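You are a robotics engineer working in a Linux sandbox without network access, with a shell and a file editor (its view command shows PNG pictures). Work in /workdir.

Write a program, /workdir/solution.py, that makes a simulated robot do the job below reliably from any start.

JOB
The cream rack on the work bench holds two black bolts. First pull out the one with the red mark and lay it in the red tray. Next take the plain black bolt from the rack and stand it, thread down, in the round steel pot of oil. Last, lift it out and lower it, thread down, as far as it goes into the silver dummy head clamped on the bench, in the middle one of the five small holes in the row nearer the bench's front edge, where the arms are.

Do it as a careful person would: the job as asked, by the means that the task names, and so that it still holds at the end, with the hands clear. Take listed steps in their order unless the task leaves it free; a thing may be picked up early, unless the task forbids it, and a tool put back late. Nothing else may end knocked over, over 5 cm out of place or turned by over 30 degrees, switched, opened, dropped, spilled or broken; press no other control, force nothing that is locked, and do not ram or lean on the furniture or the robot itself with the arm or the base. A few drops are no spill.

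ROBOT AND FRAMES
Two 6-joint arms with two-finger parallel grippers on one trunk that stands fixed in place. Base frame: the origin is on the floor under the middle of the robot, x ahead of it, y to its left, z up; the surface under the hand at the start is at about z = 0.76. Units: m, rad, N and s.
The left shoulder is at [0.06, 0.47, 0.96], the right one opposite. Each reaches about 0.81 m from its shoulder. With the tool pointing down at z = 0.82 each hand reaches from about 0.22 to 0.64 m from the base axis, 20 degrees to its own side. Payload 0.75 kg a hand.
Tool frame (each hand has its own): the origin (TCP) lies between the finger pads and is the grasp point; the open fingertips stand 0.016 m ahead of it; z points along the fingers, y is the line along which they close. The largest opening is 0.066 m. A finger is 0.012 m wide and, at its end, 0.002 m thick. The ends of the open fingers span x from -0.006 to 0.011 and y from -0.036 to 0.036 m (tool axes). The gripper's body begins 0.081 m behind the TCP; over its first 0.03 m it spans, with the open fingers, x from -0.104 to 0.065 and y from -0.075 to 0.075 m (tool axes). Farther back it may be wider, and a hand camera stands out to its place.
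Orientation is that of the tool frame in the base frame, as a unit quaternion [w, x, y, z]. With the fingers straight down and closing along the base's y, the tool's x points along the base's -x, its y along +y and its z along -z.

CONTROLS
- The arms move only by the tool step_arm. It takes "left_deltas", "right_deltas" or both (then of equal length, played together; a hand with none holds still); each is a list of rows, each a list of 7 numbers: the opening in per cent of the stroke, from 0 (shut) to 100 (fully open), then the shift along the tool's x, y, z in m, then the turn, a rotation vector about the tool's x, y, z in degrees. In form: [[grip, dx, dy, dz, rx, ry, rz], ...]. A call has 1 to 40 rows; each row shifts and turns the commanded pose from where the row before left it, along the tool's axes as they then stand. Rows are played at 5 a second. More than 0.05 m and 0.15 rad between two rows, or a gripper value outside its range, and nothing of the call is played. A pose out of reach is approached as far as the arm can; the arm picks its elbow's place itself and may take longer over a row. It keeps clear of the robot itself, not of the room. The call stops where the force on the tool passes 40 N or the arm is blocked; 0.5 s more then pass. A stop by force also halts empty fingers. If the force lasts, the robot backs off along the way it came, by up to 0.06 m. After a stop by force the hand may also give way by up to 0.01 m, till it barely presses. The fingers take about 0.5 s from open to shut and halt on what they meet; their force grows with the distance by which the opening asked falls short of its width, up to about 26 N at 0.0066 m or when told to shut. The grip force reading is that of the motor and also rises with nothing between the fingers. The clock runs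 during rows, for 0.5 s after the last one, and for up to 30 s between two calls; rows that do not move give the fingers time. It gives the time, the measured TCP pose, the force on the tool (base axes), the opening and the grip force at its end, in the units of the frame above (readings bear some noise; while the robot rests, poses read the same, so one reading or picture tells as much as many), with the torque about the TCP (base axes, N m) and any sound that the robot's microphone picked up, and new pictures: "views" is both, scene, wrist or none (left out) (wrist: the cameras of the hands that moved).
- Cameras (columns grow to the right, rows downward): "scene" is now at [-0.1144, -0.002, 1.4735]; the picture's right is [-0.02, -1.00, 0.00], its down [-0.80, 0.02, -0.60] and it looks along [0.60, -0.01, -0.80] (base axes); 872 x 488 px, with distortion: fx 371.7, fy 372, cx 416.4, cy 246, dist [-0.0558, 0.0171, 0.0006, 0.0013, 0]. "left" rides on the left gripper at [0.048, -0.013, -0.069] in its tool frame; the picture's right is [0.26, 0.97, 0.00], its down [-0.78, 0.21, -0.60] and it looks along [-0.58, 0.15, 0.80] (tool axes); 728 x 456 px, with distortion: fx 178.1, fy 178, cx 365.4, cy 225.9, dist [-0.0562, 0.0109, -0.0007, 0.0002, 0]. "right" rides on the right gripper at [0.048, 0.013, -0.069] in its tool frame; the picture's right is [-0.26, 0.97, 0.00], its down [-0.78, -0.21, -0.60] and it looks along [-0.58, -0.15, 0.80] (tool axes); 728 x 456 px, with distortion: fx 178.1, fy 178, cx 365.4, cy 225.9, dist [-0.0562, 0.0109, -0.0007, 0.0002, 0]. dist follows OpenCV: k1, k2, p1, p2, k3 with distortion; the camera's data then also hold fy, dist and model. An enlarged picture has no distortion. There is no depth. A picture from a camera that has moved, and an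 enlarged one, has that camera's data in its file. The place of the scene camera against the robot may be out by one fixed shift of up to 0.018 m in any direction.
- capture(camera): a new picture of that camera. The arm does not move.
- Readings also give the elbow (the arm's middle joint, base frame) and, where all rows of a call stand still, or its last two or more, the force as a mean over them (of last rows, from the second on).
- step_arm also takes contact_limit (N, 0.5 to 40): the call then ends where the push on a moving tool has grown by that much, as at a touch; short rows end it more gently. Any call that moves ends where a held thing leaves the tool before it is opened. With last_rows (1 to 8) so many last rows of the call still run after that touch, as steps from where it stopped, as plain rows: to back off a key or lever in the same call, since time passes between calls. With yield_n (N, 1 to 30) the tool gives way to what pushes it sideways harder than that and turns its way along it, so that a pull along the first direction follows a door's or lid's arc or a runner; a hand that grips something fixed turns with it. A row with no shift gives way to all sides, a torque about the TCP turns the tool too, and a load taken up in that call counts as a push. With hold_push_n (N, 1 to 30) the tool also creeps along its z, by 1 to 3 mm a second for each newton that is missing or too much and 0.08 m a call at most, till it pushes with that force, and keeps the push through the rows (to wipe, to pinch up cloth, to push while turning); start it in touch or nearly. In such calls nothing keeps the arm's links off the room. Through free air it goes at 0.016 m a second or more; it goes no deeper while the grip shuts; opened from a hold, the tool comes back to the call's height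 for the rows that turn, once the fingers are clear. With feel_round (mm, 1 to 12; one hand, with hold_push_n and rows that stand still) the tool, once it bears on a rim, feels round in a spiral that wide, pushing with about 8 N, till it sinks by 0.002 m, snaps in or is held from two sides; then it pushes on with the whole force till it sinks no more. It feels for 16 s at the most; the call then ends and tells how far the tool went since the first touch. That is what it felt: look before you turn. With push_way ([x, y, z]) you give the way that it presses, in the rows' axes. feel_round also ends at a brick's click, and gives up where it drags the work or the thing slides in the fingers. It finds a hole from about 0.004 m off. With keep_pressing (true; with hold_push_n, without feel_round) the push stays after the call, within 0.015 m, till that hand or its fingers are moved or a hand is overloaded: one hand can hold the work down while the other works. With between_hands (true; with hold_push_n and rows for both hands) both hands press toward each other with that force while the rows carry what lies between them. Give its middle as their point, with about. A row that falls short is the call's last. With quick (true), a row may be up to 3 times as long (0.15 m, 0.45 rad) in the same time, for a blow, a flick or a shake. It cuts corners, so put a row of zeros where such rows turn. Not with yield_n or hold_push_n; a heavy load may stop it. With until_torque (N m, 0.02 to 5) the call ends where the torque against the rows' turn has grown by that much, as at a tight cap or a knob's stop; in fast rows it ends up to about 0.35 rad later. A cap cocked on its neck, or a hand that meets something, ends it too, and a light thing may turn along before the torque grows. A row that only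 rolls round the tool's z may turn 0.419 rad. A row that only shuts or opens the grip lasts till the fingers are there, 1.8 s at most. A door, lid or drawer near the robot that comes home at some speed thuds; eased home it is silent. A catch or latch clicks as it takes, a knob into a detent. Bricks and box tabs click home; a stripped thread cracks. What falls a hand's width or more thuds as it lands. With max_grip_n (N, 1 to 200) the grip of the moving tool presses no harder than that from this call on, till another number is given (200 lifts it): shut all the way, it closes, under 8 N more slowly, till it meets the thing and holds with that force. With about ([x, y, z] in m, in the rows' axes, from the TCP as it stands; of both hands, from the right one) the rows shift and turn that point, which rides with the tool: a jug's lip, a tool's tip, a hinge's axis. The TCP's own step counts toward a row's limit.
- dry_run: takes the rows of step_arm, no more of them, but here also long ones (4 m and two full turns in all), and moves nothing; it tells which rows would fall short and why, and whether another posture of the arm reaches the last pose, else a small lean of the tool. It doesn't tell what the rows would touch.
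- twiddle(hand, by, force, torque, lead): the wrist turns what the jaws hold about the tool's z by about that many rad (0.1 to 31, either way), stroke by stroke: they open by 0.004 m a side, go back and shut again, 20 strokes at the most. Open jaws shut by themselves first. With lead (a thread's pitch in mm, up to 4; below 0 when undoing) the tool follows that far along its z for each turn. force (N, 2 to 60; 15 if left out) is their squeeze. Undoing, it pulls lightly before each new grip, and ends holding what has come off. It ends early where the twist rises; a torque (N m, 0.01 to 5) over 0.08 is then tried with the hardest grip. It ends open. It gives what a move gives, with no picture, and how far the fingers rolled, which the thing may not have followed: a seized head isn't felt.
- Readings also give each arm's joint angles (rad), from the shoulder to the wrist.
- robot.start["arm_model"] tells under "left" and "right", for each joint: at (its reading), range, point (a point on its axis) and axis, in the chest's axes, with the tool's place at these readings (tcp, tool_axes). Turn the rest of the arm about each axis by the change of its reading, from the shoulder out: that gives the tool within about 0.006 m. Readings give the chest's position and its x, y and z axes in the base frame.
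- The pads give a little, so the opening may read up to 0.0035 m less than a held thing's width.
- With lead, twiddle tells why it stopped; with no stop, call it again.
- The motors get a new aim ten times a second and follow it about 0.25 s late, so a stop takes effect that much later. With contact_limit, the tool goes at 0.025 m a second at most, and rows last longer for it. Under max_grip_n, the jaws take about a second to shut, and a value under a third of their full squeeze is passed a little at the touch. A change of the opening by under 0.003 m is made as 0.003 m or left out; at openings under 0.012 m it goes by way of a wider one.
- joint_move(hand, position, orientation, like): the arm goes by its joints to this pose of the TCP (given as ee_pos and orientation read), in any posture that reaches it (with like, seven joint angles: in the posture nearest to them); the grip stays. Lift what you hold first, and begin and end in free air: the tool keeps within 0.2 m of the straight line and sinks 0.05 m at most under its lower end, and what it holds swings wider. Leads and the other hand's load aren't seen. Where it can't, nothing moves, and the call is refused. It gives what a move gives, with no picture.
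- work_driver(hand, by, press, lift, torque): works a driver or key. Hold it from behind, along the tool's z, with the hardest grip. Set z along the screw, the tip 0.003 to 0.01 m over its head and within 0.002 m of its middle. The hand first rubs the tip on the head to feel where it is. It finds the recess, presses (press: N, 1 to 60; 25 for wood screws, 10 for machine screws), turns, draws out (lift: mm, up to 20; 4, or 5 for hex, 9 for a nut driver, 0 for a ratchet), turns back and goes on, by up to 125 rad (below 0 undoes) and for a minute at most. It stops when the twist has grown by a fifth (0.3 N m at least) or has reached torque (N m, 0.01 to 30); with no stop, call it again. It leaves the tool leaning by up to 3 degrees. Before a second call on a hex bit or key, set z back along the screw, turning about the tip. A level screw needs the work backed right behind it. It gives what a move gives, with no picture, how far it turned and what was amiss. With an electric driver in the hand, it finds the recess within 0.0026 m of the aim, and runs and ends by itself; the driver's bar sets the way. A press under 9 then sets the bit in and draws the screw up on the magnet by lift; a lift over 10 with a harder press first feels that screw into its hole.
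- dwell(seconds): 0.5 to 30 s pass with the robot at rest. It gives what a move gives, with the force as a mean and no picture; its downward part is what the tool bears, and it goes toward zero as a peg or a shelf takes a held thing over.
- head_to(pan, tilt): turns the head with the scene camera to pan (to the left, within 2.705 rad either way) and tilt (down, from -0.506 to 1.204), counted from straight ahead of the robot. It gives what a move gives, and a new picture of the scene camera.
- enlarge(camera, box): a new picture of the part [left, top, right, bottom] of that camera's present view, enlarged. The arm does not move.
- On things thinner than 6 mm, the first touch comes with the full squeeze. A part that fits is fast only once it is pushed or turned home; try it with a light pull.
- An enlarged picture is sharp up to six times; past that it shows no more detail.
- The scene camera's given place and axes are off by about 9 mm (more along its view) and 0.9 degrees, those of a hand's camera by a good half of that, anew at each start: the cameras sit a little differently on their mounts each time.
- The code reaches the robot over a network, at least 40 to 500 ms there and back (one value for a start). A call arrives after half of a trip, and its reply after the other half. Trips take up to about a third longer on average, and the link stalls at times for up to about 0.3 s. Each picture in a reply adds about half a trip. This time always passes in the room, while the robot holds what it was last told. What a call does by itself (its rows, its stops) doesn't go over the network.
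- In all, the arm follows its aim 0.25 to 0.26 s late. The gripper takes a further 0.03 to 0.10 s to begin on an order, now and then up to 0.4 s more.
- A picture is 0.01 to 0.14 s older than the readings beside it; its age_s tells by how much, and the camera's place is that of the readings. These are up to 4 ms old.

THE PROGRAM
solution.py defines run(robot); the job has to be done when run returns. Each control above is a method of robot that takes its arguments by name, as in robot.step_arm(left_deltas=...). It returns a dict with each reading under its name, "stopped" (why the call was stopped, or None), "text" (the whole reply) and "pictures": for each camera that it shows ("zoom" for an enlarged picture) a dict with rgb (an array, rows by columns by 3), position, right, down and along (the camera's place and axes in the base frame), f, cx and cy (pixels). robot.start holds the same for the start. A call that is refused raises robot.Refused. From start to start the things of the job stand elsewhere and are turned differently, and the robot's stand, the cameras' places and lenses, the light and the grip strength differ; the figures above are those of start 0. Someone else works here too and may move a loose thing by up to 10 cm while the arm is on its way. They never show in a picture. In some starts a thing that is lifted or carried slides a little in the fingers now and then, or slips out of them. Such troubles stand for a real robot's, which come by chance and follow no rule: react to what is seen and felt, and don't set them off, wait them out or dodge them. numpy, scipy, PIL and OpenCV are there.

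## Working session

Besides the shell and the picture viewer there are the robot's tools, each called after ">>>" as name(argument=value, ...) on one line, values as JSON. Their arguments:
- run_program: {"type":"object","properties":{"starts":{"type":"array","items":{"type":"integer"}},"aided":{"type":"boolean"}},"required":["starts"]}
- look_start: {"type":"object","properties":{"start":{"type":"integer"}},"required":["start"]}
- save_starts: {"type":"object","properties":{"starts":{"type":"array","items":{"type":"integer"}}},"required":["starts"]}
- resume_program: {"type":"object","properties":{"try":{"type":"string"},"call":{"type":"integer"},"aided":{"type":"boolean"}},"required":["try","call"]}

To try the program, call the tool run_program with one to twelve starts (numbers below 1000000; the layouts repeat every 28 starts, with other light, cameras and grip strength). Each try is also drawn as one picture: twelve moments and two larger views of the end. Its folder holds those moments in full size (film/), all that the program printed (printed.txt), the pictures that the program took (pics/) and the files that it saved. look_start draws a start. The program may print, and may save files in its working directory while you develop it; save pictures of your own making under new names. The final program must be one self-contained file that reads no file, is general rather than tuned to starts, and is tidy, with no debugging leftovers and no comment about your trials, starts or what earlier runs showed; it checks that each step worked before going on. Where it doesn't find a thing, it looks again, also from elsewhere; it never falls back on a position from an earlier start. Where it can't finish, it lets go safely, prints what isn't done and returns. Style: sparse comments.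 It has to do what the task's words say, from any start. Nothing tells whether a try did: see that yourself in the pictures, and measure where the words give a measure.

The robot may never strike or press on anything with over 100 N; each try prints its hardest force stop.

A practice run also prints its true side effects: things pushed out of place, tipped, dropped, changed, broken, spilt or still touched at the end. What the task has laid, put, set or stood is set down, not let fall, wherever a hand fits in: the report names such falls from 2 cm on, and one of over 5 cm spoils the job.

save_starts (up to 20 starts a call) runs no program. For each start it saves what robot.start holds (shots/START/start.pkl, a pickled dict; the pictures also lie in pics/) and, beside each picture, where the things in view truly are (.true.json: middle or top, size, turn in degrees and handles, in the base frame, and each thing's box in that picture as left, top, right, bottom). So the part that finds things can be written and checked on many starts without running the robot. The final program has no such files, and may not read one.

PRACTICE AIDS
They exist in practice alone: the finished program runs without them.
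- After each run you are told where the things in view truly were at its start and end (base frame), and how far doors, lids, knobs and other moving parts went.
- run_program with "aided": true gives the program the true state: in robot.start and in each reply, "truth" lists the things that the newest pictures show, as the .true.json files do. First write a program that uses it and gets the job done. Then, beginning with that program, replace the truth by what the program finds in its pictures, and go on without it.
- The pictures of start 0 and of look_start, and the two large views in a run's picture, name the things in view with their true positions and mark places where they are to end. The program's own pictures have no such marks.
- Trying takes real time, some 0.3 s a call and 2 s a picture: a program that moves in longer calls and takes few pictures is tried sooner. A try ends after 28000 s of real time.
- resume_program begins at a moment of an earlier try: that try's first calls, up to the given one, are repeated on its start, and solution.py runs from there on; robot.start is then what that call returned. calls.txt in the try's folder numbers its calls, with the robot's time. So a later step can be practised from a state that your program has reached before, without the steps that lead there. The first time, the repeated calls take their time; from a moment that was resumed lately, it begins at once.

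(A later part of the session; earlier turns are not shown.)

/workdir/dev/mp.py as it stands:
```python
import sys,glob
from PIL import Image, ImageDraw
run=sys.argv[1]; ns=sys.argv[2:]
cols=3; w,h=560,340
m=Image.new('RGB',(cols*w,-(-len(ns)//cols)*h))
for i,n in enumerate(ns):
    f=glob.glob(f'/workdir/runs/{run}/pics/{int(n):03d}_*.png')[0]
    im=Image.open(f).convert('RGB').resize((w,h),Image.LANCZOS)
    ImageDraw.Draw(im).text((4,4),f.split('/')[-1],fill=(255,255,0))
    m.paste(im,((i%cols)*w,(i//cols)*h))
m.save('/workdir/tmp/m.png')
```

>>> run_program(starts=[4004,4034,4064,4094,4125,4155,4185,4215,4246,4276,4306,4337])

```text
start 4004: the program ran to its end; ended at 407 s after 181 calls; force stops 0; side effects: none; picture: runs/052_start4004/film.png
truly, at the start (base frame, m): red-marked reject bolt middle [0.55, -0.312, 0.837], turned 48.0 degrees; reject tray top [0.302, 0.04, 0.764], turned -42.0 degrees; head bolt middle [0.5, -0.268, 0.837], turned -90.0 degrees; steel oil pot middle [0.335, -0.163, 0.79], turned -160.0 degrees; red parts tray middle [0.302, 0.04, 0.78], turned -42.0 degrees; black run-in button middle [0.515, -0.402, 0.836], slid to -0.0 (shut 0.0, open 0.004); dummy head on the bench middle [0.63, 0.033, 0.843], turned -90.0 degrees; green run-out button middle [0.515, -0.462, 0.836], slid to -0.0 (shut 0.0, open 0.004); bolt rack middle [0.6, -0.29, 0.79], turned -90.0 degrees; probe tool zero button middle [0.518, 0.403, 1.016], slid to -0.0 (shut 0.0, open 0.004); main switch middle [0.655, -0.432, 0.844], turned to 90.0 degrees (shut 0.0, open 90.0)
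truly, at the end (base frame, m): red-marked reject bolt middle [0.3, 0.042, 0.771], turned -125.0 degrees; reject tray top [0.302, 0.04, 0.764], turned -42.0 degrees; head bolt middle [0.583, 0.046, 0.843], turned -51.0 degrees; steel oil pot middle [0.335, -0.163, 0.79], turned -160.0 degrees; probe tool zero button middle [0.518, 0.403, 1.016], slid to -0.0 (shut 0.0, open 0.004); probe tool slide switch middle [0.518, 0.447, 1.016], slid to 0.0 (shut 0.0, open 0.012); multi-probe tool middle [0.531, 0.535, 0.973], turned -90.0 degrees; right seat foot middle [0.52, 0.391, 0.89], slid to -0.0 (shut 0.0, open 0.003); fourth probe middle [0.52, 0.439, 0.845], slid to -0.0 (shut 0.0, open 0.014); black run-in button middle [0.515, -0.402, 0.836], slid to -0.0 (shut 0.0, open 0.004); green run-out button middle [0.515, -0.462, 0.836], slid to -0.0 (shut 0.0, open 0.004); third probe middle [0.52, 0.535, 0.845], slid to -0.0 (shut 0.0, open 0.014); second probe middle [0.52, 0.631, 0.845], slid to -0.0 (shut 0.0, open 0.014); main switch middle [0.655, -0.432, 0.844], turned to 90.0 degrees (shut 0.0, open 90.0)
truly, parts that move: black run-in button slides from 0 (shut) to 4 (open) mm: -0 at the start, -0 to -0 on the way, -0 at the end; green run-out button slides from 0 (shut) to 4 (open) mm: -0 at the start, -0 to -0 on the way, -0 at the end; probe tool zero button slides from 0 (shut) to 4 (open) mm: -0 at the start, -0 to -0 on the way, -0 at the end; main switch turns from 0 (shut) to 90 (open) degrees: 90 at the start, 90 to 90 on the way, 90 at the end; probe tool slide switch slides from 0 (shut) to 12 (open) mm: 0 at the start, 0 to 0 on the way, 0 at the end; fourth probe slides from 0 (shut) to 14 (open) mm: -0 at the start, -0 to -0 on the way, -0 at the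 end; third probe slides from 0 (shut) to 14 (open) mm: -0 at the start, -0 to -0 on the way, -0 at the end; second probe slides from 0 (shut) to 14 (open) mm: -0 at the start, -0 to -0 on the way, -0 at the end
Done

start 4034: the program ran to its end; ended at 505 s after 228 calls; force stops 0; side effects: none; picture: runs/052_start4034/film.png
truly, at the start (base frame, m): red-marked reject bolt middle [0.55, -0.262, 0.837], turned 48.0 degrees; reject tray top [0.375, 0.022, 0.764], turned 158.0 degrees; head bolt middle [0.5, -0.218, 0.837], turned -90.0 degrees; steel oil pot middle [0.343, -0.192, 0.79], turned 7.0 degrees; black run-in button middle [0.515, -0.352, 0.836], slid to -0.0 (shut 0.0, open 0.004); green run-out button middle [0.515, -0.412, 0.836], slid to -0.0 (shut 0.0, open 0.004); red parts tray middle [0.375, 0.022, 0.78], turned 158.0 degrees; main switch middle [0.655, -0.382, 0.844], turned to 90.0 degrees (shut 0.0, open 90.0); bolt rack middle [0.6, -0.24, 0.79], turned -90.0 degrees; red emergency stop button middle [0.75, -0.382, 0.857], slid to 0.0 (shut 0.0, open 0.008); dummy head on the bench middle [0.63, 0.083, 0.843], turned -90.0 degrees
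truly, at the end (base frame, m): red-marked reject bolt middle [0.392, 0.025, 0.771], turned -138.0 degrees; reject tray top [0.377, 0.021, 0.764], turned 158.0 degrees; head bolt middle [0.583, 0.095, 0.843], turned -62.0 degrees; steel oil pot middle [0.343, -0.192, 0.79], turned 7.0 degrees; probe tool zero button middle [0.518, 0.453, 1.016], slid to -0.0 (shut 0.0, open 0.004); probe tool slide switch middle [0.518, 0.497, 1.016], slid to 0.0 (shut 0.0, open 0.012); right seat foot middle [0.52, 0.441, 0.89], slid to -0.0 (shut 0.0, open 0.003); multi-probe tool middle [0.531, 0.585, 0.973], turned -90.0 degrees; green run-out button middle [0.515, -0.412, 0.836], slid to -0.0 (shut 0.0, open 0.004); fifth probe middle [0.52, 0.393, 0.845], slid to -0.0 (shut 0.0, open 0.014); black run-in button middle [0.515, -0.352, 0.836], slid to -0.0 (shut 0.0, open 0.004); fourth probe middle [0.52, 0.489, 0.845], slid to -0.0 (shut 0.0, open 0.014); third probe middle [0.52, 0.585, 0.845], slid to -0.0 (shut 0.0, open 0.014); second probe middle [0.52, 0.681, 0.845], slid to -0.0 (shut 0.0, open 0.014); main switch middle [0.655, -0.382, 0.844], turned to 90.0 degrees (shut 0.0, open 90.0)
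truly, parts that move: black run-in button slides from 0 (shut) to 4 (open) mm: -0 at the start, -0 to -0 on the way, -0 at the end; green run-out button slides from 0 (shut) to 4 (open) mm: -0 at the start, -0 to -0 on the way, -0 at the end; main switch turns from 0 (shut) to 90 (open) degrees: 90 at the start, 90 to 90 on the way, 90 at the end; red emergency stop button slides from 0 (shut) to 8 (open) mm: 0 at the start, 0 to 0 on the way, 0 at the end; probe tool zero button slides from 0 (shut) to 4 (open) mm: -0 at the start, -0 to -0 on the way, -0 at the end; probe tool slide switch slides from 0 (shut) to 12 (open) mm: 0 at the start, 0 to 0 on the way, 0 at the end; fourth probe slides from 0 (shut) to 14 (open) mm: -0 at the start, -0 to -0 on the way, -0 at the end; third probe slides from 0 (shut) to 14 (open) mm: -0 at the start, -0 to -0 on the way, -0 at the end
Trouble: the red-marked bolt does not go down to its place
Done

start 4064: the program ran to its end; ended at 390 s after 199 calls; force stops 0; side effects: none; picture: runs/052_start4064/film.png
truly, at the start (base frame, m): red-marked reject bolt middle [0.55, -0.312, 0.837], turned 48.0 degrees; reject tray top [0.292, 0.092, 0.764], turned 18.0 degrees; head bolt middle [0.5, -0.268, 0.837], turned -90.0 degrees; steel oil pot middle [0.442, -0.117, 0.79], turned -99.0 degrees; red parts tray middle [0.292, 0.092, 0.78], turned 18.0 degrees; dummy head on the bench middle [0.63, 0.033, 0.843], turned -90.0 degrees; probe tool zero button middle [0.518, 0.403, 1.016], slid to -0.0 (shut 0.0, open 0.004); right seat foot middle [0.52, 0.391, 0.89], slid to -0.0 (shut 0.0, open 0.003); black run-in button middle [0.515, -0.403, 0.836], slid to -0.0 (shut 0.0, open 0.004); probe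 tool slide switch middle [0.518, 0.447, 1.016], slid to 0.0 (shut 0.0, open 0.012)
truly, at the end (base frame, m): red-marked reject bolt middle [0.299, 0.089, 0.771], turned 117.0 degrees; reject tray top [0.292, 0.092, 0.764], turned 18.0 degrees; head bolt middle [0.582, 0.046, 0.843], turned -59.0 degrees; steel oil pot middle [0.442, -0.117, 0.79], turned -99.0 degrees; probe tool zero button middle [0.518, 0.403, 1.016], slid to -0.0 (shut 0.0, open 0.004); probe tool slide switch middle [0.518, 0.447, 1.016], slid to 0.0 (shut 0.0, open 0.012); multi-probe tool middle [0.531, 0.535, 0.973], turned -90.0 degrees; fourth probe middle [0.52, 0.439, 0.845], slid to -0.0 (shut 0.0, open 0.014); black run-in button middle [0.515, -0.403, 0.836], slid to -0.0 (shut 0.0, open 0.004); green run-out button middle [0.515, -0.463, 0.836], slid to -0.0 (shut 0.0, open 0.004); fifth probe middle [0.52, 0.343, 0.845], slid to -0.0 (shut 0.0, open 0.014); third probe middle [0.52, 0.535, 0.845], slid to -0.0 (shut 0.0, open 0.014); second probe middle [0.52, 0.631, 0.845], slid to -0.0 (shut 0.0, open 0.014); main switch middle [0.655, -0.433, 0.844], turned to 90.0 degrees (shut 0.0, open 90.0)
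truly, parts that move: probe tool zero button slides from 0 (shut) to 4 (open) mm: -0 at the start, -0 to -0 on the way, -0 at the end; right seat foot slides from 0 (shut) to 3 (open) mm: -0 at the start, -0 to -0 on the way, -0 at the end; black run-in button slides from 0 (shut) to 4 (open) mm: -0 at the start, -0 to -0 on the way, -0 at the end; probe tool slide switch slides from 0 (shut) to 12 (open) mm: 0 at the start, 0 to 0 on the way, 0 at the end; green run-out button slides from 0 (shut) to 4 (open) mm: -0 at the start, -0 to -0 on the way, -0 at the end; main switch turns from 0 (shut) to 90 (open) degrees: 90 at the start, 90 to 90 on the way, 90 at the end; fourth probe slides from 0 (shut) to 14 (open) mm: -0 at the start, -0 to -0 on the way, -0 at the end; third probe slides from 0 (shut) to 14 (open) mm: -0 at the start, -0 to -0 on the way, -0 at the end
Done

start 4094: the program ran to its end; ended at 465 s after 202 calls; force stops 0; side effects: none; picture: runs/052_start4094/film.png
truly, at the start (base frame, m): red-marked reject bolt middle [0.55, -0.212, 0.837], turned 48.0 degrees; reject tray top [0.369, 0.305, 0.764], turned 176.0 degrees; head bolt middle [0.5, -0.168, 0.837], turned -90.0 degrees; steel oil pot middle [0.418, 0.036, 0.79], turned -20.0 degrees; red parts tray middle [0.369, 0.305, 0.78], turned 176.0 degrees; green run-out button middle [0.515, -0.362, 0.836], slid to -0.0 (shut 0.0, open 0.004); dummy head on the bench middle [0.63, 0.133, 0.843], turned -90.0 degrees
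truly, at the end (base frame, m): red-marked reject bolt middle [0.373, 0.27, 0.771], turned 92.0 degrees; reject tray top [0.369, 0.305, 0.764], turned 176.0 degrees; head bolt middle [0.583, 0.145, 0.843], turned -41.0 degrees; steel oil pot middle [0.418, 0.036, 0.79], turned -20.0 degrees; dummy head on the bench front row third hole top [0.583, 0.145, 0.772], turned -90.0 degrees; probe tool zero button middle [0.518, 0.503, 1.016], slid to -0.0 (shut 0.0, open 0.004); probe tool slide switch middle [0.518, 0.547, 1.016], slid to 0.0 (shut 0.0, open 0.012); right seat foot middle [0.52, 0.491, 0.89], slid to -0.0 (shut 0.0, open 0.003); multi-probe tool middle [0.531, 0.635, 0.973], turned -90.0 degrees; green run-out button middle [0.515, -0.362, 0.836], slid to -0.0 (shut 0.0, open 0.004); red parts tray middle [0.369, 0.305, 0.78], turned 176.0 degrees; fourth probe middle [0.52, 0.539, 0.845], slid to -0.0 (shut 0.0, open 0.014); black run-in button middle [0.515, -0.302, 0.836], slid to -0.0 (shut 0.0, open 0.004); third probe middle [0.52, 0.635, 0.845], slid to -0.0 (shut 0.0, open 0.014)
truly, parts that move: green run-out button slides from 0 (shut) to 4 (open) mm: -0 at the start, -0 to -0 on the way, -0 at the end; black run-in button slides from 0 (shut) to 4 (open) mm: -0 at the start, -0 to -0 on the way, -0 at the end; probe tool zero button slides from 0 (shut) to 4 (open) mm: -0 at the start, -0 to -0 on the way, -0 at the end; probe tool slide switch slides from 0 (shut) to 12 (open) mm: 0 at the start, 0 to 0 on the way, 0 at the end; right seat foot slides from 0 (shut) to 3 (open) mm: -0 at the start, -0 to -0 on the way, -0 at the end; fourth probe slides from 0 (shut) to 14 (open) mm: -0 at the start, -0 to -0 on the way, -0 at the end; third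 probe slides from 0 (shut) to 14 (open) mm: -0 at the start, -0 to -0 on the way, -0 at the end; main switch turns from 0 (shut) to 90 (open) degrees: 90 at the start, 90 to 90 on the way, 90 at the end
Done

start 4125: the program ran to its end; ended at 368 s after 191 calls; force stops 0; side effects: none; picture: runs/052_start4125/film.png
truly, at the start (base frame, m): red-marked reject bolt middle [0.55, -0.312, 0.837], turned 48.0 degrees; reject tray top [0.388, 0.132, 0.764], turned -47.0 degrees; head bolt middle [0.5, -0.268, 0.837], turned -90.0 degrees; steel oil pot middle [0.363, -0.21, 0.79], turned 71.0 degrees; red parts tray middle [0.388, 0.132, 0.78], turned -47.0 degrees; black run-in button middle [0.515, -0.403, 0.836], slid to -0.0 (shut 0.0, open 0.004); green run-out button middle [0.515, -0.463, 0.836], slid to -0.0 (shut 0.0, open 0.004); bolt rack middle [0.6, -0.29, 0.79], turned -90.0 degrees; dummy head on the bench middle [0.63, 0.033, 0.843], turned -90.0 degrees; fifth probe middle [0.52, 0.343, 0.845], slid to -0.0 (shut 0.0, open 0.014)
truly, at the end (base frame, m): red-marked reject bolt middle [0.4, 0.148, 0.771], turned -130.0 degrees; reject tray top [0.388, 0.132, 0.764], turned -47.0 degrees; head bolt middle [0.582, 0.044, 0.843], turned -66.0 degrees; steel oil pot middle [0.363, -0.21, 0.79], turned 71.0 degrees; probe tool zero button middle [0.518, 0.403, 1.016], slid to -0.0 (shut 0.0, open 0.004); probe tool slide switch middle [0.518, 0.447, 1.016], slid to 0.0 (shut 0.0, open 0.012); multi-probe tool middle [0.531, 0.535, 0.973], turned -90.0 degrees; right seat foot middle [0.52, 0.391, 0.89], slid to -0.0 (shut 0.0, open 0.003); fourth probe middle [0.52, 0.439, 0.845], slid to -0.0 (shut 0.0, open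 0.014); black run-in button middle [0.515, -0.403, 0.836], slid to -0.0 (shut 0.0, open 0.004); green run-out button middle [0.515, -0.463, 0.836], slid to -0.0 (shut 0.0, open 0.004); third probe middle [0.52, 0.535, 0.845], slid to -0.0 (shut 0.0, open 0.014); second probe middle [0.52, 0.631, 0.845], slid to -0.0 (shut 0.0, open 0.014); red parts tray middle [0.388, 0.132, 0.78], turned -47.0 degrees; main switch middle [0.655, -0.433, 0.844], turned to 90.0 degrees (shut 0.0, open 90.0)
truly, parts that move: black run-in button slides from 0 (shut) to 4 (open) mm: -0 at the start, -0 to -0 on the way, -0 at the end; green run-out button slides from 0 (shut) to 4 (open) mm: -0 at the start, -0 to -0 on the way, -0 at the end; fifth probe slides from 0 (shut) to 14 (open) mm: -0 at the start, -0 to -0 on the way, -0 at the end; main switch turns from 0 (shut) to 90 (open) degrees: 90 at the start, 90 to 90 on the way, 90 at the end; probe tool slide switch slides from 0 (shut) to 12 (open) mm: 0 at the start, 0 to 0 on the way, 0 at the end; right seat foot slides from 0 (shut) to 3 (open) mm: -0 at the start, -0 to -0 on the way, -0 at the end; fourth probe slides from 0 (shut) to 14 (open) mm: -0 at the start, -0 to -0 on the way, -0 at the end; third probe slides from 0 (shut) to 14 (open) mm: -0 at the start, -0 to -0 on the way, -0 at the end
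Done

start 4155: the program ran to its end; ended at 374 s after 189 calls; force stops 0; side effects: none; picture: runs/052_start4155/film.png
truly, at the start (base frame, m): red-marked reject bolt middle [0.55, -0.262, 0.837], turned 48.0 degrees; reject tray top [0.354, 0.09, 0.764], turned -68.0 degrees; head bolt middle [0.5, -0.218, 0.837], turned -90.0 degrees; steel oil pot middle [0.364, -0.1, 0.79], turned 158.0 degrees; red parts tray middle [0.354, 0.09, 0.78], turned -68.0 degrees; black run-in button middle [0.515, -0.352, 0.836], slid to -0.0 (shut 0.0, open 0.004); green run-out button middle [0.515, -0.412, 0.836], slid to -0.0 (shut 0.0, open 0.004); dummy head on the bench middle [0.63, 0.083, 0.843], turned -90.0 degrees
truly, at the end (base frame, m): red-marked reject bolt middle [0.358, 0.094, 0.771], turned -149.0 degrees; reject tray top [0.354, 0.09, 0.764], turned -68.0 degrees; head bolt middle [0.582, 0.096, 0.843], turned -14.0 degrees; steel oil pot middle [0.364, -0.1, 0.79], turned 158.0 degrees; probe tool zero button middle [0.518, 0.453, 1.016], slid to -0.0 (shut 0.0, open 0.004); probe tool slide switch middle [0.518, 0.497, 1.016], slid to 0.0 (shut 0.0, open 0.012); multi-probe tool middle [0.531, 0.585, 0.973], turned -90.0 degrees; green run-out button middle [0.515, -0.412, 0.836], slid to -0.0 (shut 0.0, open 0.004); fourth probe middle [0.52, 0.489, 0.845], slid to -0.0 (shut 0.0, open 0.014); black run-in button middle [0.515, -0.352, 0.836], slid to -0.0 (shut 0.0, open 0.004); third probe middle [0.52, 0.585, 0.845], slid to -0.0 (shut 0.0, open 0.014); second probe middle [0.52, 0.681, 0.845], slid to -0.0 (shut 0.0, open 0.014); main switch middle [0.655, -0.382, 0.844], turned to 90.0 degrees (shut 0.0, open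 90.0)
truly, parts that move: black run-in button slides from 0 (shut) to 4 (open) mm: -0 at the start, -0 to -0 on the way, -0 at the end; green run-out button slides from 0 (shut) to 4 (open) mm: -0 at the start, -0 to -0 on the way, -0 at the end; main switch turns from 0 (shut) to 90 (open) degrees: 90 at the start, 90 to 90 on the way, 90 at the end; probe tool zero button slides from 0 (shut) to 4 (open) mm: -0 at the start, -0 to -0 on the way, -0 at the end; probe tool slide switch slides from 0 (shut) to 12 (open) mm: 0 at the start, 0 to 0 on the way, 0 at the end; right seat foot slides from 0 (shut) to 3 (open) mm: -0 at the start, -0 to -0 on the way, -0 at the end; fourth probe slides from 0 (shut) to 14 (open) mm: -0 at the start, -0 to -0 on the way, -0 at the end; third probe slides from 0 (shut) to 14 (open) mm: -0 at the start, -0 to -0 on the way, -0 at the end
Done

start 4185: the program ran to its end; ended at 349 s after 177 calls; force stops 0; side effects: none; picture: runs/052_start4185/film.png
truly, at the start (base frame, m): red-marked reject bolt middle [0.55, -0.212, 0.837], turned 48.0 degrees; reject tray top [0.286, 0.186, 0.764], turned 115.0 degrees; head bolt middle [0.5, -0.168, 0.837], turned -90.0 degrees; steel oil pot middle [0.298, -0.004, 0.79], turned -22.0 degrees; red parts tray middle [0.286, 0.186, 0.78], turned 115.0 degrees; dummy head on the bench middle [0.63, 0.133, 0.843], turned -90.0 degrees
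truly, at the end (base frame, m): red-marked reject bolt middle [0.326, 0.193, 0.771], turned 18.0 degrees; reject tray top [0.285, 0.183, 0.764], turned 115.0 degrees; head bolt middle [0.583, 0.145, 0.843], turned -9.0 degrees; steel oil pot middle [0.298, -0.004, 0.79], turned -22.0 degrees; probe tool zero button middle [0.518, 0.503, 1.016], slid to -0.0 (shut 0.0, open 0.004); probe tool slide switch middle [0.518, 0.547, 1.016], slid to 0.0 (shut 0.0, open 0.012); right seat foot middle [0.52, 0.491, 0.89], slid to -0.0 (shut 0.0, open 0.003); multi-probe tool middle [0.531, 0.635, 0.973], turned -90.0 degrees; fifth probe middle [0.52, 0.443, 0.845], slid to -0.0 (shut 0.0, open 0.014); green run-out button middle [0.515, -0.362, 0.836], slid to -0.0 (shut 0.0, open 0.004); fourth probe middle [0.52, 0.539, 0.845], slid to -0.0 (shut 0.0, open 0.014); black run-in button middle [0.515, -0.302, 0.836], slid to -0.0 (shut 0.0, open 0.004); third probe middle [0.52, 0.635, 0.845], slid to -0.0 (shut 0.0, open 0.014); red parts tray middle [0.285, 0.183, 0.78], turned 115.0 degrees
truly, parts that move: green run-out button slides from 0 (shut) to 4 (open) mm: -0 at the start, -0 to -0 on the way, -0 at the end; black run-in button slides from 0 (shut) to 4 (open) mm: -0 at the start, -0 to -0 on the way, -0 at the end; probe tool zero button slides from 0 (shut) to 4 (open) mm: -0 at the start, -0 to -0 on the way, -0 at the end; probe tool slide switch slides from 0 (shut) to 12 (open) mm: 0 at the start, 0 to 0 on the way, 0 at the end; fourth probe slides from 0 (shut) to 14 (open) mm: -0 at the start, -0 to -0 on the way, -0 at the end; third probe slides from 0 (shut) to 14 (open) mm: -0 at the start, -0 to -0 on the way, -0 at the end; main switch turns from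 0 (shut) to 90 (open) degrees: 90 at the start, 90 to 90 on the way, 90 at the end; red emergency stop button slides from 0 (shut) to 8 (open) mm: 0 at the start, 0 to 0 on the way, 0 at the end
Done

start 4215: the program ran to its end; ended at 414 s after 206 calls; force stops 0; side effects: none; picture: runs/052_start4215/film.png
truly, at the start (base frame, m): red-marked reject bolt middle [0.55, -0.312, 0.837], turned 48.0 degrees; reject tray top [0.321, 0.224, 0.764], turned 0.0 degrees; head bolt middle [0.5, -0.268, 0.837], turned -90.0 degrees; steel oil pot middle [0.305, -0.255, 0.79], turned 57.0 degrees; black run-in button middle [0.515, -0.402, 0.836], slid to -0.0 (shut 0.0, open 0.004); green run-out button middle [0.515, -0.462, 0.836], slid to -0.0 (shut 0.0, open 0.004); red parts tray middle [0.321, 0.224, 0.78], turned 0.0 degrees; bolt rack middle [0.6, -0.29, 0.79], turned -90.0 degrees; dummy head on the bench middle [0.63, 0.033, 0.843], turned -90.0 degrees; main switch middle [0.655, -0.432, 0.844], turned to 90.0 degrees (shut 0.0, open 90.0); right seat foot middle [0.52, 0.391, 0.89], slid to -0.0 (shut 0.0, open 0.003); probe tool slide switch middle [0.518, 0.447, 1.016], slid to 0.0 (shut 0.0, open 0.012); red emergency stop button middle [0.75, -0.432, 0.857], slid to 0.0 (shut 0.0, open 0.008)
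truly, at the end (base frame, m): red-marked reject bolt middle [0.315, 0.222, 0.771], turned 97.0 degrees; reject tray top [0.321, 0.224, 0.764], turned 0.0 degrees; head bolt middle [0.582, 0.044, 0.843], turned -105.0 degrees; steel oil pot middle [0.305, -0.255, 0.79], turned 57.0 degrees; probe tool zero button middle [0.518, 0.403, 1.016], slid to -0.0 (shut 0.0, open 0.004); probe tool slide switch middle [0.518, 0.447, 1.016], slid to 0.0 (shut 0.0, open 0.012); multi-probe tool middle [0.531, 0.535, 0.973], turned -90.0 degrees; black run-in button middle [0.515, -0.402, 0.836], slid to -0.0 (shut 0.0, open 0.004); green run-out button middle [0.515, -0.462, 0.836], slid to -0.0 (shut 0.0, open 0.004); fourth probe middle [0.52, 0.439, 0.845], slid to -0.0 (shut 0.0, open 0.014); third probe middle [0.52, 0.535, 0.845], slid to -0.0 (shut 0.0, open 0.014); red parts tray middle [0.321, 0.224, 0.78], turned 0.0 degrees; second probe middle [0.52, 0.631, 0.845], slid to -0.0 (shut 0.0, open 0.014); main switch middle [0.655, -0.432, 0.844], turned to 90.0 degrees (shut 0.0, open 90.0)
truly, parts that move: black run-in button slides from 0 (shut) to 4 (open) mm: -0 at the start, -0 to -0 on the way, -0 at the end; green run-out button slides from 0 (shut) to 4 (open) mm: -0 at the start, -0 to -0 on the way, -0 at the end; main switch turns from 0 (shut) to 90 (open) degrees: 90 at the start, 90 to 90 on the way, 90 at the end; right seat foot slides from 0 (shut) to 3 (open) mm: -0 at the start, -0 to -0 on the way, -0 at the end; probe tool slide switch slides from 0 (shut) to 12 (open) mm: 0 at the start, 0 to 0 on the way, 0 at the end; red emergency stop button slides from 0 (shut) to 8 (open) mm: 0 at the start, 0 to 0 on the way, 0 at the end; fourth probe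 slides from 0 (shut) to 14 (open) mm: -0 at the start, -0 to -0 on the way, -0 at the end; third probe slides from 0 (shut) to 14 (open) mm: -0 at the start, -0 to -0 on the way, -0 at the end
Done

start 4246: the program ran to its end; ended at 364 s after 179 calls; force stops 0; side effects: none; picture: runs/052_start4246/film.png
truly, at the start (base frame, m): red-marked reject bolt middle [0.55, -0.262, 0.837], turned 48.0 degrees; reject tray top [0.367, 0.067, 0.764], turned -71.0 degrees; head bolt middle [0.5, -0.218, 0.837], turned -90.0 degrees; steel oil pot middle [0.353, -0.182, 0.79], turned -35.0 degrees; red parts tray middle [0.367, 0.067, 0.78], turned -71.0 degrees; dummy head on the bench middle [0.63, 0.083, 0.843], turned -90.0 degrees; black run-in button middle [0.515, -0.353, 0.836], slid to -0.0 (shut 0.0, open 0.004); green run-out button middle [0.515, -0.413, 0.836], slid to -0.0 (shut 0.0, open 0.004); bolt rack middle [0.6, -0.24, 0.79], turned -90.0 degrees; probe tool zero button middle [0.518, 0.453, 1.016], slid to -0.0 (shut 0.0, open 0.004); main switch middle [0.655, -0.383, 0.844], turned to 90.0 degrees (shut 0.0, open 90.0); right seat foot middle [0.52, 0.441, 0.89], slid to -0.0 (shut 0.0, open 0.003)
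truly, at the end (base frame, m): red-marked reject bolt middle [0.362, 0.067, 0.771], turned 11.0 degrees; reject tray top [0.367, 0.067, 0.764], turned -71.0 degrees; head bolt middle [0.582, 0.095, 0.843], turned -59.0 degrees; steel oil pot middle [0.353, -0.182, 0.79], turned -35.0 degrees; probe tool zero button middle [0.518, 0.453, 1.016], slid to -0.0 (shut 0.0, open 0.004); probe tool slide switch middle [0.518, 0.497, 1.016], slid to 0.0 (shut 0.0, open 0.012); right seat foot middle [0.52, 0.441, 0.89], slid to -0.0 (shut 0.0, open 0.003); multi-probe tool middle [0.531, 0.585, 0.973], turned -90.0 degrees; fifth probe middle [0.52, 0.393, 0.845], slid to -0.0 (shut 0.0, open 0.014); green run-out button middle [0.515, -0.413, 0.836], slid to -0.0 (shut 0.0, open 0.004); fourth probe middle [0.52, 0.489, 0.845], slid to -0.0 (shut 0.0, open 0.014); black run-in button middle [0.515, -0.353, 0.836], slid to -0.0 (shut 0.0, open 0.004); third probe middle [0.52, 0.585, 0.845], slid to -0.0 (shut 0.0, open 0.014); second probe middle [0.52, 0.681, 0.845], slid to -0.0 (shut 0.0, open 0.014); left seat foot middle [0.52, 0.729, 0.89], slid to -0.0 (shut 0.0, open 0.003); main switch middle [0.655, -0.383, 0.844], turned to 90.0 degrees (shut 0.0, open 90.0)
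truly, parts that move: black run-in button slides from 0 (shut) to 4 (open) mm: -0 at the start, -0 to -0 on the way, -0 at the end; green run-out button slides from 0 (shut) to 4 (open) mm: -0 at the start, -0 to -0 on the way, -0 at the end; probe tool zero button slides from 0 (shut) to 4 (open) mm: -0 at the start, -0 to -0 on the way, -0 at the end; main switch turns from 0 (shut) to 90 (open) degrees: 90 at the start, 90 to 90 on the way, 90 at the end; right seat foot slides from 0 (shut) to 3 (open) mm: -0 at the start, -0 to -0 on the way, -0 at the end; probe tool slide switch slides from 0 (shut) to 12 (open) mm: 0 at the start, 0 to 0 on the way, 0 at the end; fourth probe slides from 0 (shut) to 14 (open) mm: -0 at the start, -0 to -0 on the way, -0 at the end; third probe slides from 0 (shut) to 14 (open) mm: -0 at the start, -0 to -0 on the way, -0 at the end
Done

start 4276: the program ran to its end; ended at 433 s after 181 calls; force stops 0; side effects: none; picture: runs/052_start4276/film.png
truly, at the start (base frame, m): red-marked reject bolt middle [0.55, -0.262, 0.837], turned 48.0 degrees; reject tray top [0.305, 0.054, 0.764], turned -65.0 degrees; head bolt middle [0.5, -0.218, 0.837], turned -90.0 degrees; steel oil pot middle [0.377, -0.156, 0.79], turned -46.0 degrees; red parts tray middle [0.305, 0.054, 0.78], turned -65.0 degrees; black run-in button middle [0.515, -0.353, 0.836], slid to -0.0 (shut 0.0, open 0.004); green run-out button middle [0.515, -0.413, 0.836], slid to -0.0 (shut 0.0, open 0.004); dummy head on the bench middle [0.63, 0.083, 0.843], turned -90.0 degrees; bolt rack middle [0.6, -0.24, 0.79], turned -90.0 degrees
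truly, at the end (base frame, m): red-marked reject bolt middle [0.299, 0.054, 0.771], turned 33.0 degrees; reject tray top [0.305, 0.054, 0.764], turned -65.0 degrees; head bolt middle [0.582, 0.095, 0.843], turned -56.0 degrees; steel oil pot middle [0.377, -0.156, 0.79], turned -46.0 degrees; probe tool zero button middle [0.518, 0.453, 1.016], slid to -0.0 (shut 0.0, open 0.004); probe tool slide switch middle [0.518, 0.497, 1.016], slid to 0.0 (shut 0.0, open 0.012); right seat foot middle [0.52, 0.441, 0.89], slid to -0.0 (shut 0.0, open 0.003); multi-probe tool middle [0.531, 0.585, 0.973], turned -90.0 degrees; fifth probe middle [0.52, 0.393, 0.845], slid to -0.0 (shut 0.0, open 0.014); green run-out button middle [0.515, -0.413, 0.836], slid to -0.0 (shut 0.0, open 0.004); fourth probe middle [0.52, 0.489, 0.845], slid to -0.0 (shut 0.0, open 0.014); black run-in button middle [0.515, -0.353, 0.836], slid to -0.0 (shut 0.0, open 0.004); third probe middle [0.52, 0.585, 0.845], slid to -0.0 (shut 0.0, open 0.014); second probe middle [0.52, 0.681, 0.845], slid to -0.0 (shut 0.0, open 0.014); main switch middle [0.655, -0.383, 0.844], turned to 90.0 degrees (shut 0.0, open 90.0)
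truly, parts that move: black run-in button slides from 0 (shut) to 4 (open) mm: -0 at the start, -0 to -0 on the way, -0 at the end; green run-out button slides from 0 (shut) to 4 (open) mm: -0 at the start, -0 to -0 on the way, -0 at the end; main switch turns from 0 (shut) to 90 (open) degrees: 90 at the start, 90 to 90 on the way, 90 at the end; probe tool zero button slides from 0 (shut) to 4 (open) mm: -0 at the start, -0 to -0 on the way, -0 at the end; probe tool slide switch slides from 0 (shut) to 12 (open) mm: 0 at the start, 0 to 0 on the way, 0 at the end; right seat foot slides from 0 (shut) to 3 (open) mm: -0 at the start, -0 to -0 on the way, -0 at the end; fourth probe slides from 0 (shut) to 14 (open) mm: -0 at the start, -0 to -0 on the way, -0 at the end; third probe slides from 0 (shut) to 14 (open) mm: -0 at the start, -0 to -0 on the way, -0 at the end
Done

start 4306: the program ran to its end; ended at 443 s after 202 calls; force stops 0; side effects: none; picture: runs/052_start4306/film.png
truly, at the start (base frame, m): red-marked reject bolt middle [0.55, -0.312, 0.837], turned 48.0 degrees; reject tray top [0.33, 0.201, 0.764], turned 156.0 degrees; head bolt middle [0.5, -0.268, 0.837], turned -90.0 degrees; steel oil pot middle [0.394, -0.263, 0.79], turned -162.0 degrees; black run-in button middle [0.515, -0.402, 0.836], slid to -0.0 (shut 0.0, open 0.004); green run-out button middle [0.515, -0.462, 0.836], slid to -0.0 (shut 0.0, open 0.004); red parts tray middle [0.33, 0.201, 0.78], turned 156.0 degrees; dummy head on the bench middle [0.63, 0.033, 0.843], turned -90.0 degrees; main switch middle [0.655, -0.432, 0.844], turned to 90.0 degrees (shut 0.0, open 90.0); bolt rack middle [0.6, -0.29, 0.79], turned -90.0 degrees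; fifth probe middle [0.52, 0.343, 0.845], slid to -0.0 (shut 0.0, open 0.014); probe tool zero button middle [0.518, 0.403, 1.016], slid to -0.0 (shut 0.0, open 0.004); red emergency stop button middle [0.75, -0.432, 0.857], slid to 0.0 (shut 0.0, open 0.008)
truly, at the end (base frame, m): red-marked reject bolt middle [0.327, 0.202, 0.771], turned 67.0 degrees; reject tray top [0.33, 0.201, 0.764], turned 156.0 degrees; head bolt middle [0.582, 0.044, 0.843], turned -106.0 degrees; steel oil pot middle [0.394, -0.263, 0.79], turned -162.0 degrees; probe tool zero button middle [0.518, 0.403, 1.016], slid to -0.0 (shut 0.0, open 0.004); probe tool slide switch middle [0.518, 0.447, 1.016], slid to 0.0 (shut 0.0, open 0.012); multi-probe tool middle [0.531, 0.535, 0.973], turned -90.0 degrees; right seat foot middle [0.52, 0.391, 0.89], slid to -0.0 (shut 0.0, open 0.003); fourth probe middle [0.52, 0.439, 0.845], slid to -0.0 (shut 0.0, open 0.014); black run-in button middle [0.515, -0.402, 0.836], slid to -0.0 (shut 0.0, open 0.004); green run-out button middle [0.515, -0.462, 0.836], slid to -0.0 (shut 0.0, open 0.004); fifth probe middle [0.52, 0.343, 0.845], slid to -0.0 (shut 0.0, open 0.014); third probe middle [0.52, 0.535, 0.845], slid to -0.0 (shut 0.0, open 0.014); red parts tray middle [0.33, 0.201, 0.78], turned 156.0 degrees; second probe middle [0.52, 0.631, 0.845], slid to -0.0 (shut 0.0, open 0.014); main switch middle [0.655, -0.432, 0.844], turned to 90.0 degrees (shut 0.0, open 90.0)
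truly, parts that move: black run-in button slides from 0 (shut) to 4 (open) mm: -0 at the start, -0 to -0 on the way, -0 at the end; green run-out button slides from 0 (shut) to 4 (open) mm: -0 at the start, -0 to -0 on the way, -0 at the end; main switch turns from 0 (shut) to 90 (open) degrees: 90 at the start, 90 to 90 on the way, 90 at the end; fifth probe slides from 0 (shut) to 14 (open) mm: -0 at the start, -0 to -0 on the way, -0 at the end; probe tool zero button slides from 0 (shut) to 4 (open) mm: -0 at the start, -0 to -0 on the way, -0 at the end; red emergency stop button slides from 0 (shut) to 8 (open) mm: 0 at the start, 0 to 0 on the way, 0 at the end; probe tool slide switch slides from 0 (shut) to 12 (open) mm: 0 at the start, 0 to 0 on the way, 0 at the end; third probe slides from 0 (shut) to 14 (open) mm: -0 at the start, -0 to -0 on the way, -0 at the end
Done

start 4337: the program ran to its end; ended at 444 s after 201 calls; force stops 0; side effects: none; picture: runs/052_start4337/film.png
truly, at the start (base frame, m): red-marked reject bolt middle [0.55, -0.312, 0.837], turned 48.0 degrees; reject tray top [0.338, 0.206, 0.764], turned 107.0 degrees; head bolt middle [0.5, -0.268, 0.837], turned -90.0 degrees; steel oil pot middle [0.402, -0.108, 0.79], turned -11.0 degrees; red parts tray middle [0.338, 0.206, 0.78], turned 107.0 degrees; probe tool zero button middle [0.518, 0.403, 1.016], slid to -0.0 (shut 0.0, open 0.004); dummy head on the bench middle [0.63, 0.033, 0.843], turned -90.0 degrees; black run-in button middle [0.515, -0.403, 0.836], slid to -0.0 (shut 0.0, open 0.004); right seat foot middle [0.52, 0.391, 0.89], slid to -0.0 (shut 0.0, open 0.003); probe tool slide switch middle [0.518, 0.447, 1.016], slid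 to 0.0 (shut 0.0, open 0.012); green run-out button middle [0.515, -0.463, 0.836], slid to -0.0 (shut 0.0, open 0.004)
truly, at the end (base frame, m): red-marked reject bolt middle [0.334, 0.208, 0.771], turned 21.0 degrees; reject tray top [0.338, 0.206, 0.764], turned 107.0 degrees; head bolt middle [0.582, 0.045, 0.843], turned -51.0 degrees; steel oil pot middle [0.402, -0.108, 0.79], turned -11.0 degrees; probe tool zero button middle [0.518, 0.403, 1.016], slid to -0.0 (shut 0.0, open 0.004); probe tool slide switch middle [0.518, 0.447, 1.016], slid to 0.0 (shut 0.0, open 0.012); multi-probe tool middle [0.531, 0.535, 0.973], turned -90.0 degrees; right seat foot middle [0.52, 0.391, 0.89], slid to -0.0 (shut 0.0, open 0.003); fourth probe middle [0.52, 0.439, 0.845], slid to -0.0 (shut 0.0, open 0.014); black run-in button middle [0.515, -0.403, 0.836], slid to -0.0 (shut 0.0, open 0.004); green run-out button middle [0.515, -0.463, 0.836], slid to -0.0 (shut 0.0, open 0.004); third probe middle [0.52, 0.535, 0.845], slid to -0.0 (shut 0.0, open 0.014); red parts tray middle [0.338, 0.206, 0.78], turned 107.0 degrees; second probe middle [0.52, 0.631, 0.845], slid to -0.0 (shut 0.0, open 0.014); left seat foot middle [0.52, 0.679, 0.89], slid to -0.0 (shut 0.0, open 0.003); main switch middle [0.655, -0.433, 0.844], turned to 90.0 degrees (shut 0.0, open 90.0)
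truly, parts that move: probe tool zero button slides from 0 (shut) to 4 (open) mm: -0 at the start, -0 to -0 on the way, -0 at the end; black run-in button slides from 0 (shut) to 4 (open) mm: -0 at the start, -0 to -0 on the way, -0 at the end; right seat foot slides from 0 (shut) to 3 (open) mm: -0 at the start, -0 to -0 on the way, -0 at the end; probe tool slide switch slides from 0 (shut) to 12 (open) mm: 0 at the start, 0 to 0 on the way, 0 at the end; green run-out button slides from 0 (shut) to 4 (open) mm: -0 at the start, -0 to -0 on the way, -0 at the end; main switch turns from 0 (shut) to 90 (open) degrees: 90 at the start, 90 to 90 on the way, 90 at the end; fourth probe slides from 0 (shut) to 14 (open) mm: -0 at the start, -0 to -0 on the way, -0 at the end; third probe slides from 0 (shut) to 14 (open) mm: -0 at the start, -0 to -0 on the way, -0 at the end
Done
```

```bash
cd /workdir && cp solution.py tmp/fallback_052.py && cat > dev/potpics.py <<'E'
import sys,glob,os
from PIL import Image, ImageDraw
def index(run):
    calls=[l.split() for l in open(run+'/calls.txt')]
    pics=sorted(p for p in glob.glob(run+'/pics/*.png') if not os.path.basename(p).startswith('000'))
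    shots=[c for c in calls if c[3] in('enlarge','capture','head_to')]
    assert len(pics)==len(shots),(len(pics),len(shots))
    return calls,{int(c[0]):p for c,p in zip(shots,pics)}
if __name__=='__main__':
    ims=[]
    for run in sorted(glob.glob('/workdir/runs/%s_*'%sys.argv[1])):
        calls,pic=index(run)
        for a,b in zip(calls,calls[1:]):
            if b[3]=='dwell' and float(b[1])-float(a[1])>2.3 and a[3]=='step_arm':
                n=int(b[0]); d=next(int(c[0]) for c in calls[n:] if c[3]=='dwell')
                ims.append((os.path.basename(run),pic[d+2]))
    w,h=420,263;cols=4
    m=Image.new('RGB',(cols*w,-(-len(ims)//cols)*h))
    for i,(r,f) in enumerate(ims):
        im=Image.open(f).convert('RGB').rotate(180).resize((w,h),Image.LANCZOS)
        ImageDraw.Draw(im).text((4,4),r+' '+os.path.basename(f),fill=(255,255,0)); m.paste(im,((i%cols)*w,(i//cols)*h))
    m.save('/workdir/tmp/m2.png')
E
python3 dev/potpics.py 052; python3 - <<'E'
import sys; sys.path.insert(0,'/workdir/dev')
from potpics import index
calls,pic=index('/workdir/runs/052_start4034')
print(' | '.join(' '.join([c[0],c[1],c[3]])+(' '+pic[int(c[0])].split('/')[-1] if int(c[0]) in pic else '') for c in calls[74:150]))
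E
```

```text
75 144.0 step_arm | 76 152.6 step_arm | 77 153.4 joint_move | 78 154.5 dwell | 79 154.6 enlarge 100_zoom.png | 80 155.2 enlarge 101_zoom.png | 81 159.3 step_arm | 82 161.0 step_arm | 83 162.6 step_arm | 84 165.6 step_arm | 85 175.2 step_arm | 86 176.2 step_arm | 87 177.1 joint_move | 88 177.2 enlarge 111_zoom.png | 89 177.8 enlarge 112_zoom.png | 90 187.0 step_arm | 91 187.8 joint_move | 92 189.2 head_to 116_scene.png | 93 189.4 enlarge 117_zoom.png | 94 206.1 step_arm | 95 207.0 joint_move | 96 208.1 dwell | 97 208.2 enlarge 122_zoom.png | 98 208.7 enlarge 123_zoom.png | 99 212.4 step_arm | 100 213.2 joint_move | 101 213.3 enlarge 126_zoom.png | 102 213.9 enlarge 127_zoom.png | 103 223.8 step_arm | 104 224.6 joint_move | 105 225.7 head_to 131_scene.png | 106 225.9 enlarge 132_zoom.png | 107 243.5 step_arm | 108 244.3 joint_move | 109 245.5 dwell | 110 245.6 enlarge 137_zoom.png | 111 246.1 enlarge 138_zoom.png | 112 250.1 step_arm | 113 251.9 step_arm | 114 254.5 step_arm | 115 254.6 enlarge 142_zoom.png | 116 255.2 enlarge 143_zoom.png | 117 264.3 step_arm | 118 265.1 joint_move | 119 266.2 head_to 147_scene.png | 120 266.4 enlarge 148_zoom.png | 121 274.8 enlarge 149_zoom.png | 122 276.6 dwell | 123 276.7 enlarge 151_zoom.png | 124 285.4 step_arm | 125 286.2 joint_move | 126 286.4 enlarge 155_zoom.png | 127 287.0 enlarge 156_zoom.png | 128 295.0 step_arm | 129 295.9 joint_move | 130 297.1 head_to 159_scene.png | 131 297.2 enlarge 160_zoom.png | 132 313.6 step_arm | 133 314.5 joint_move | 134 315.6 dwell | 135 315.7 enlarge 165_zoom.png | 136 316.2 enlarge 166_zoom.png | 137 320.4 step_arm | 138 323.1 step_arm | 139 324.9 step_arm | 140 326.1 step_arm | 141 327.9 step_arm | 142 329.6 step_arm | 143 329.7 enlarge 173_zoom.png | 144 330.3 enlarge 174_zoom.png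 | 145 338.2 step_arm | 146 339.0 joint_move | 147 340.1 head_to 178_scene.png | 148 340.3 enlarge 179_zoom.png | 149 349.6 dwell | 150 349.7 enlarge 181_zoom.png
```

View /workdir/tmp/m2.png

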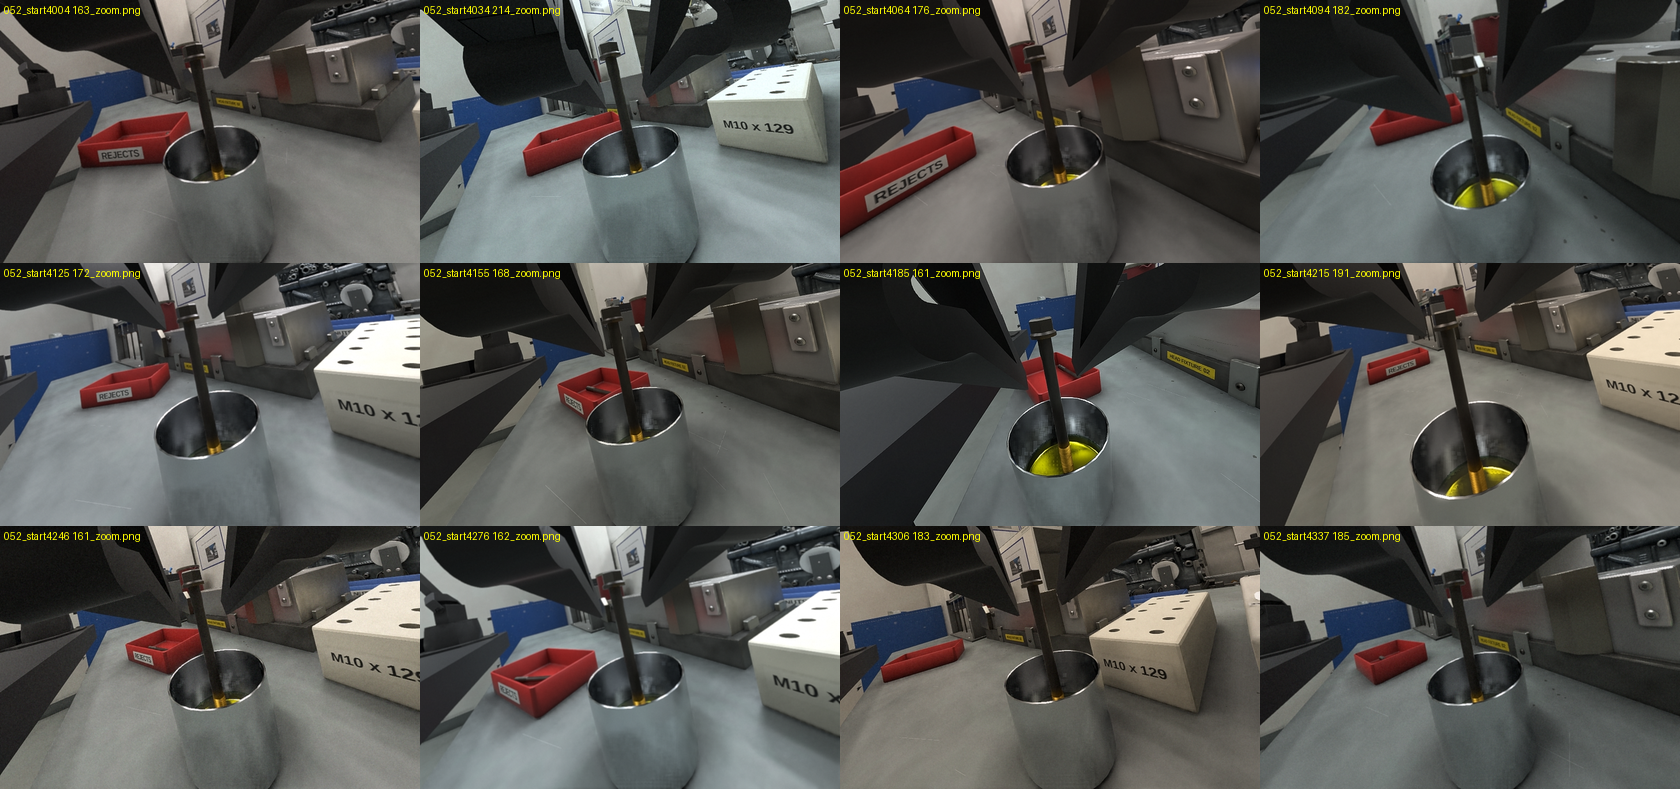

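```bash
cd /workdir && python3 dev/mp.py 052_start4034 122 123 137 138 142 151 165 166 181
```

```text
(no output)
```

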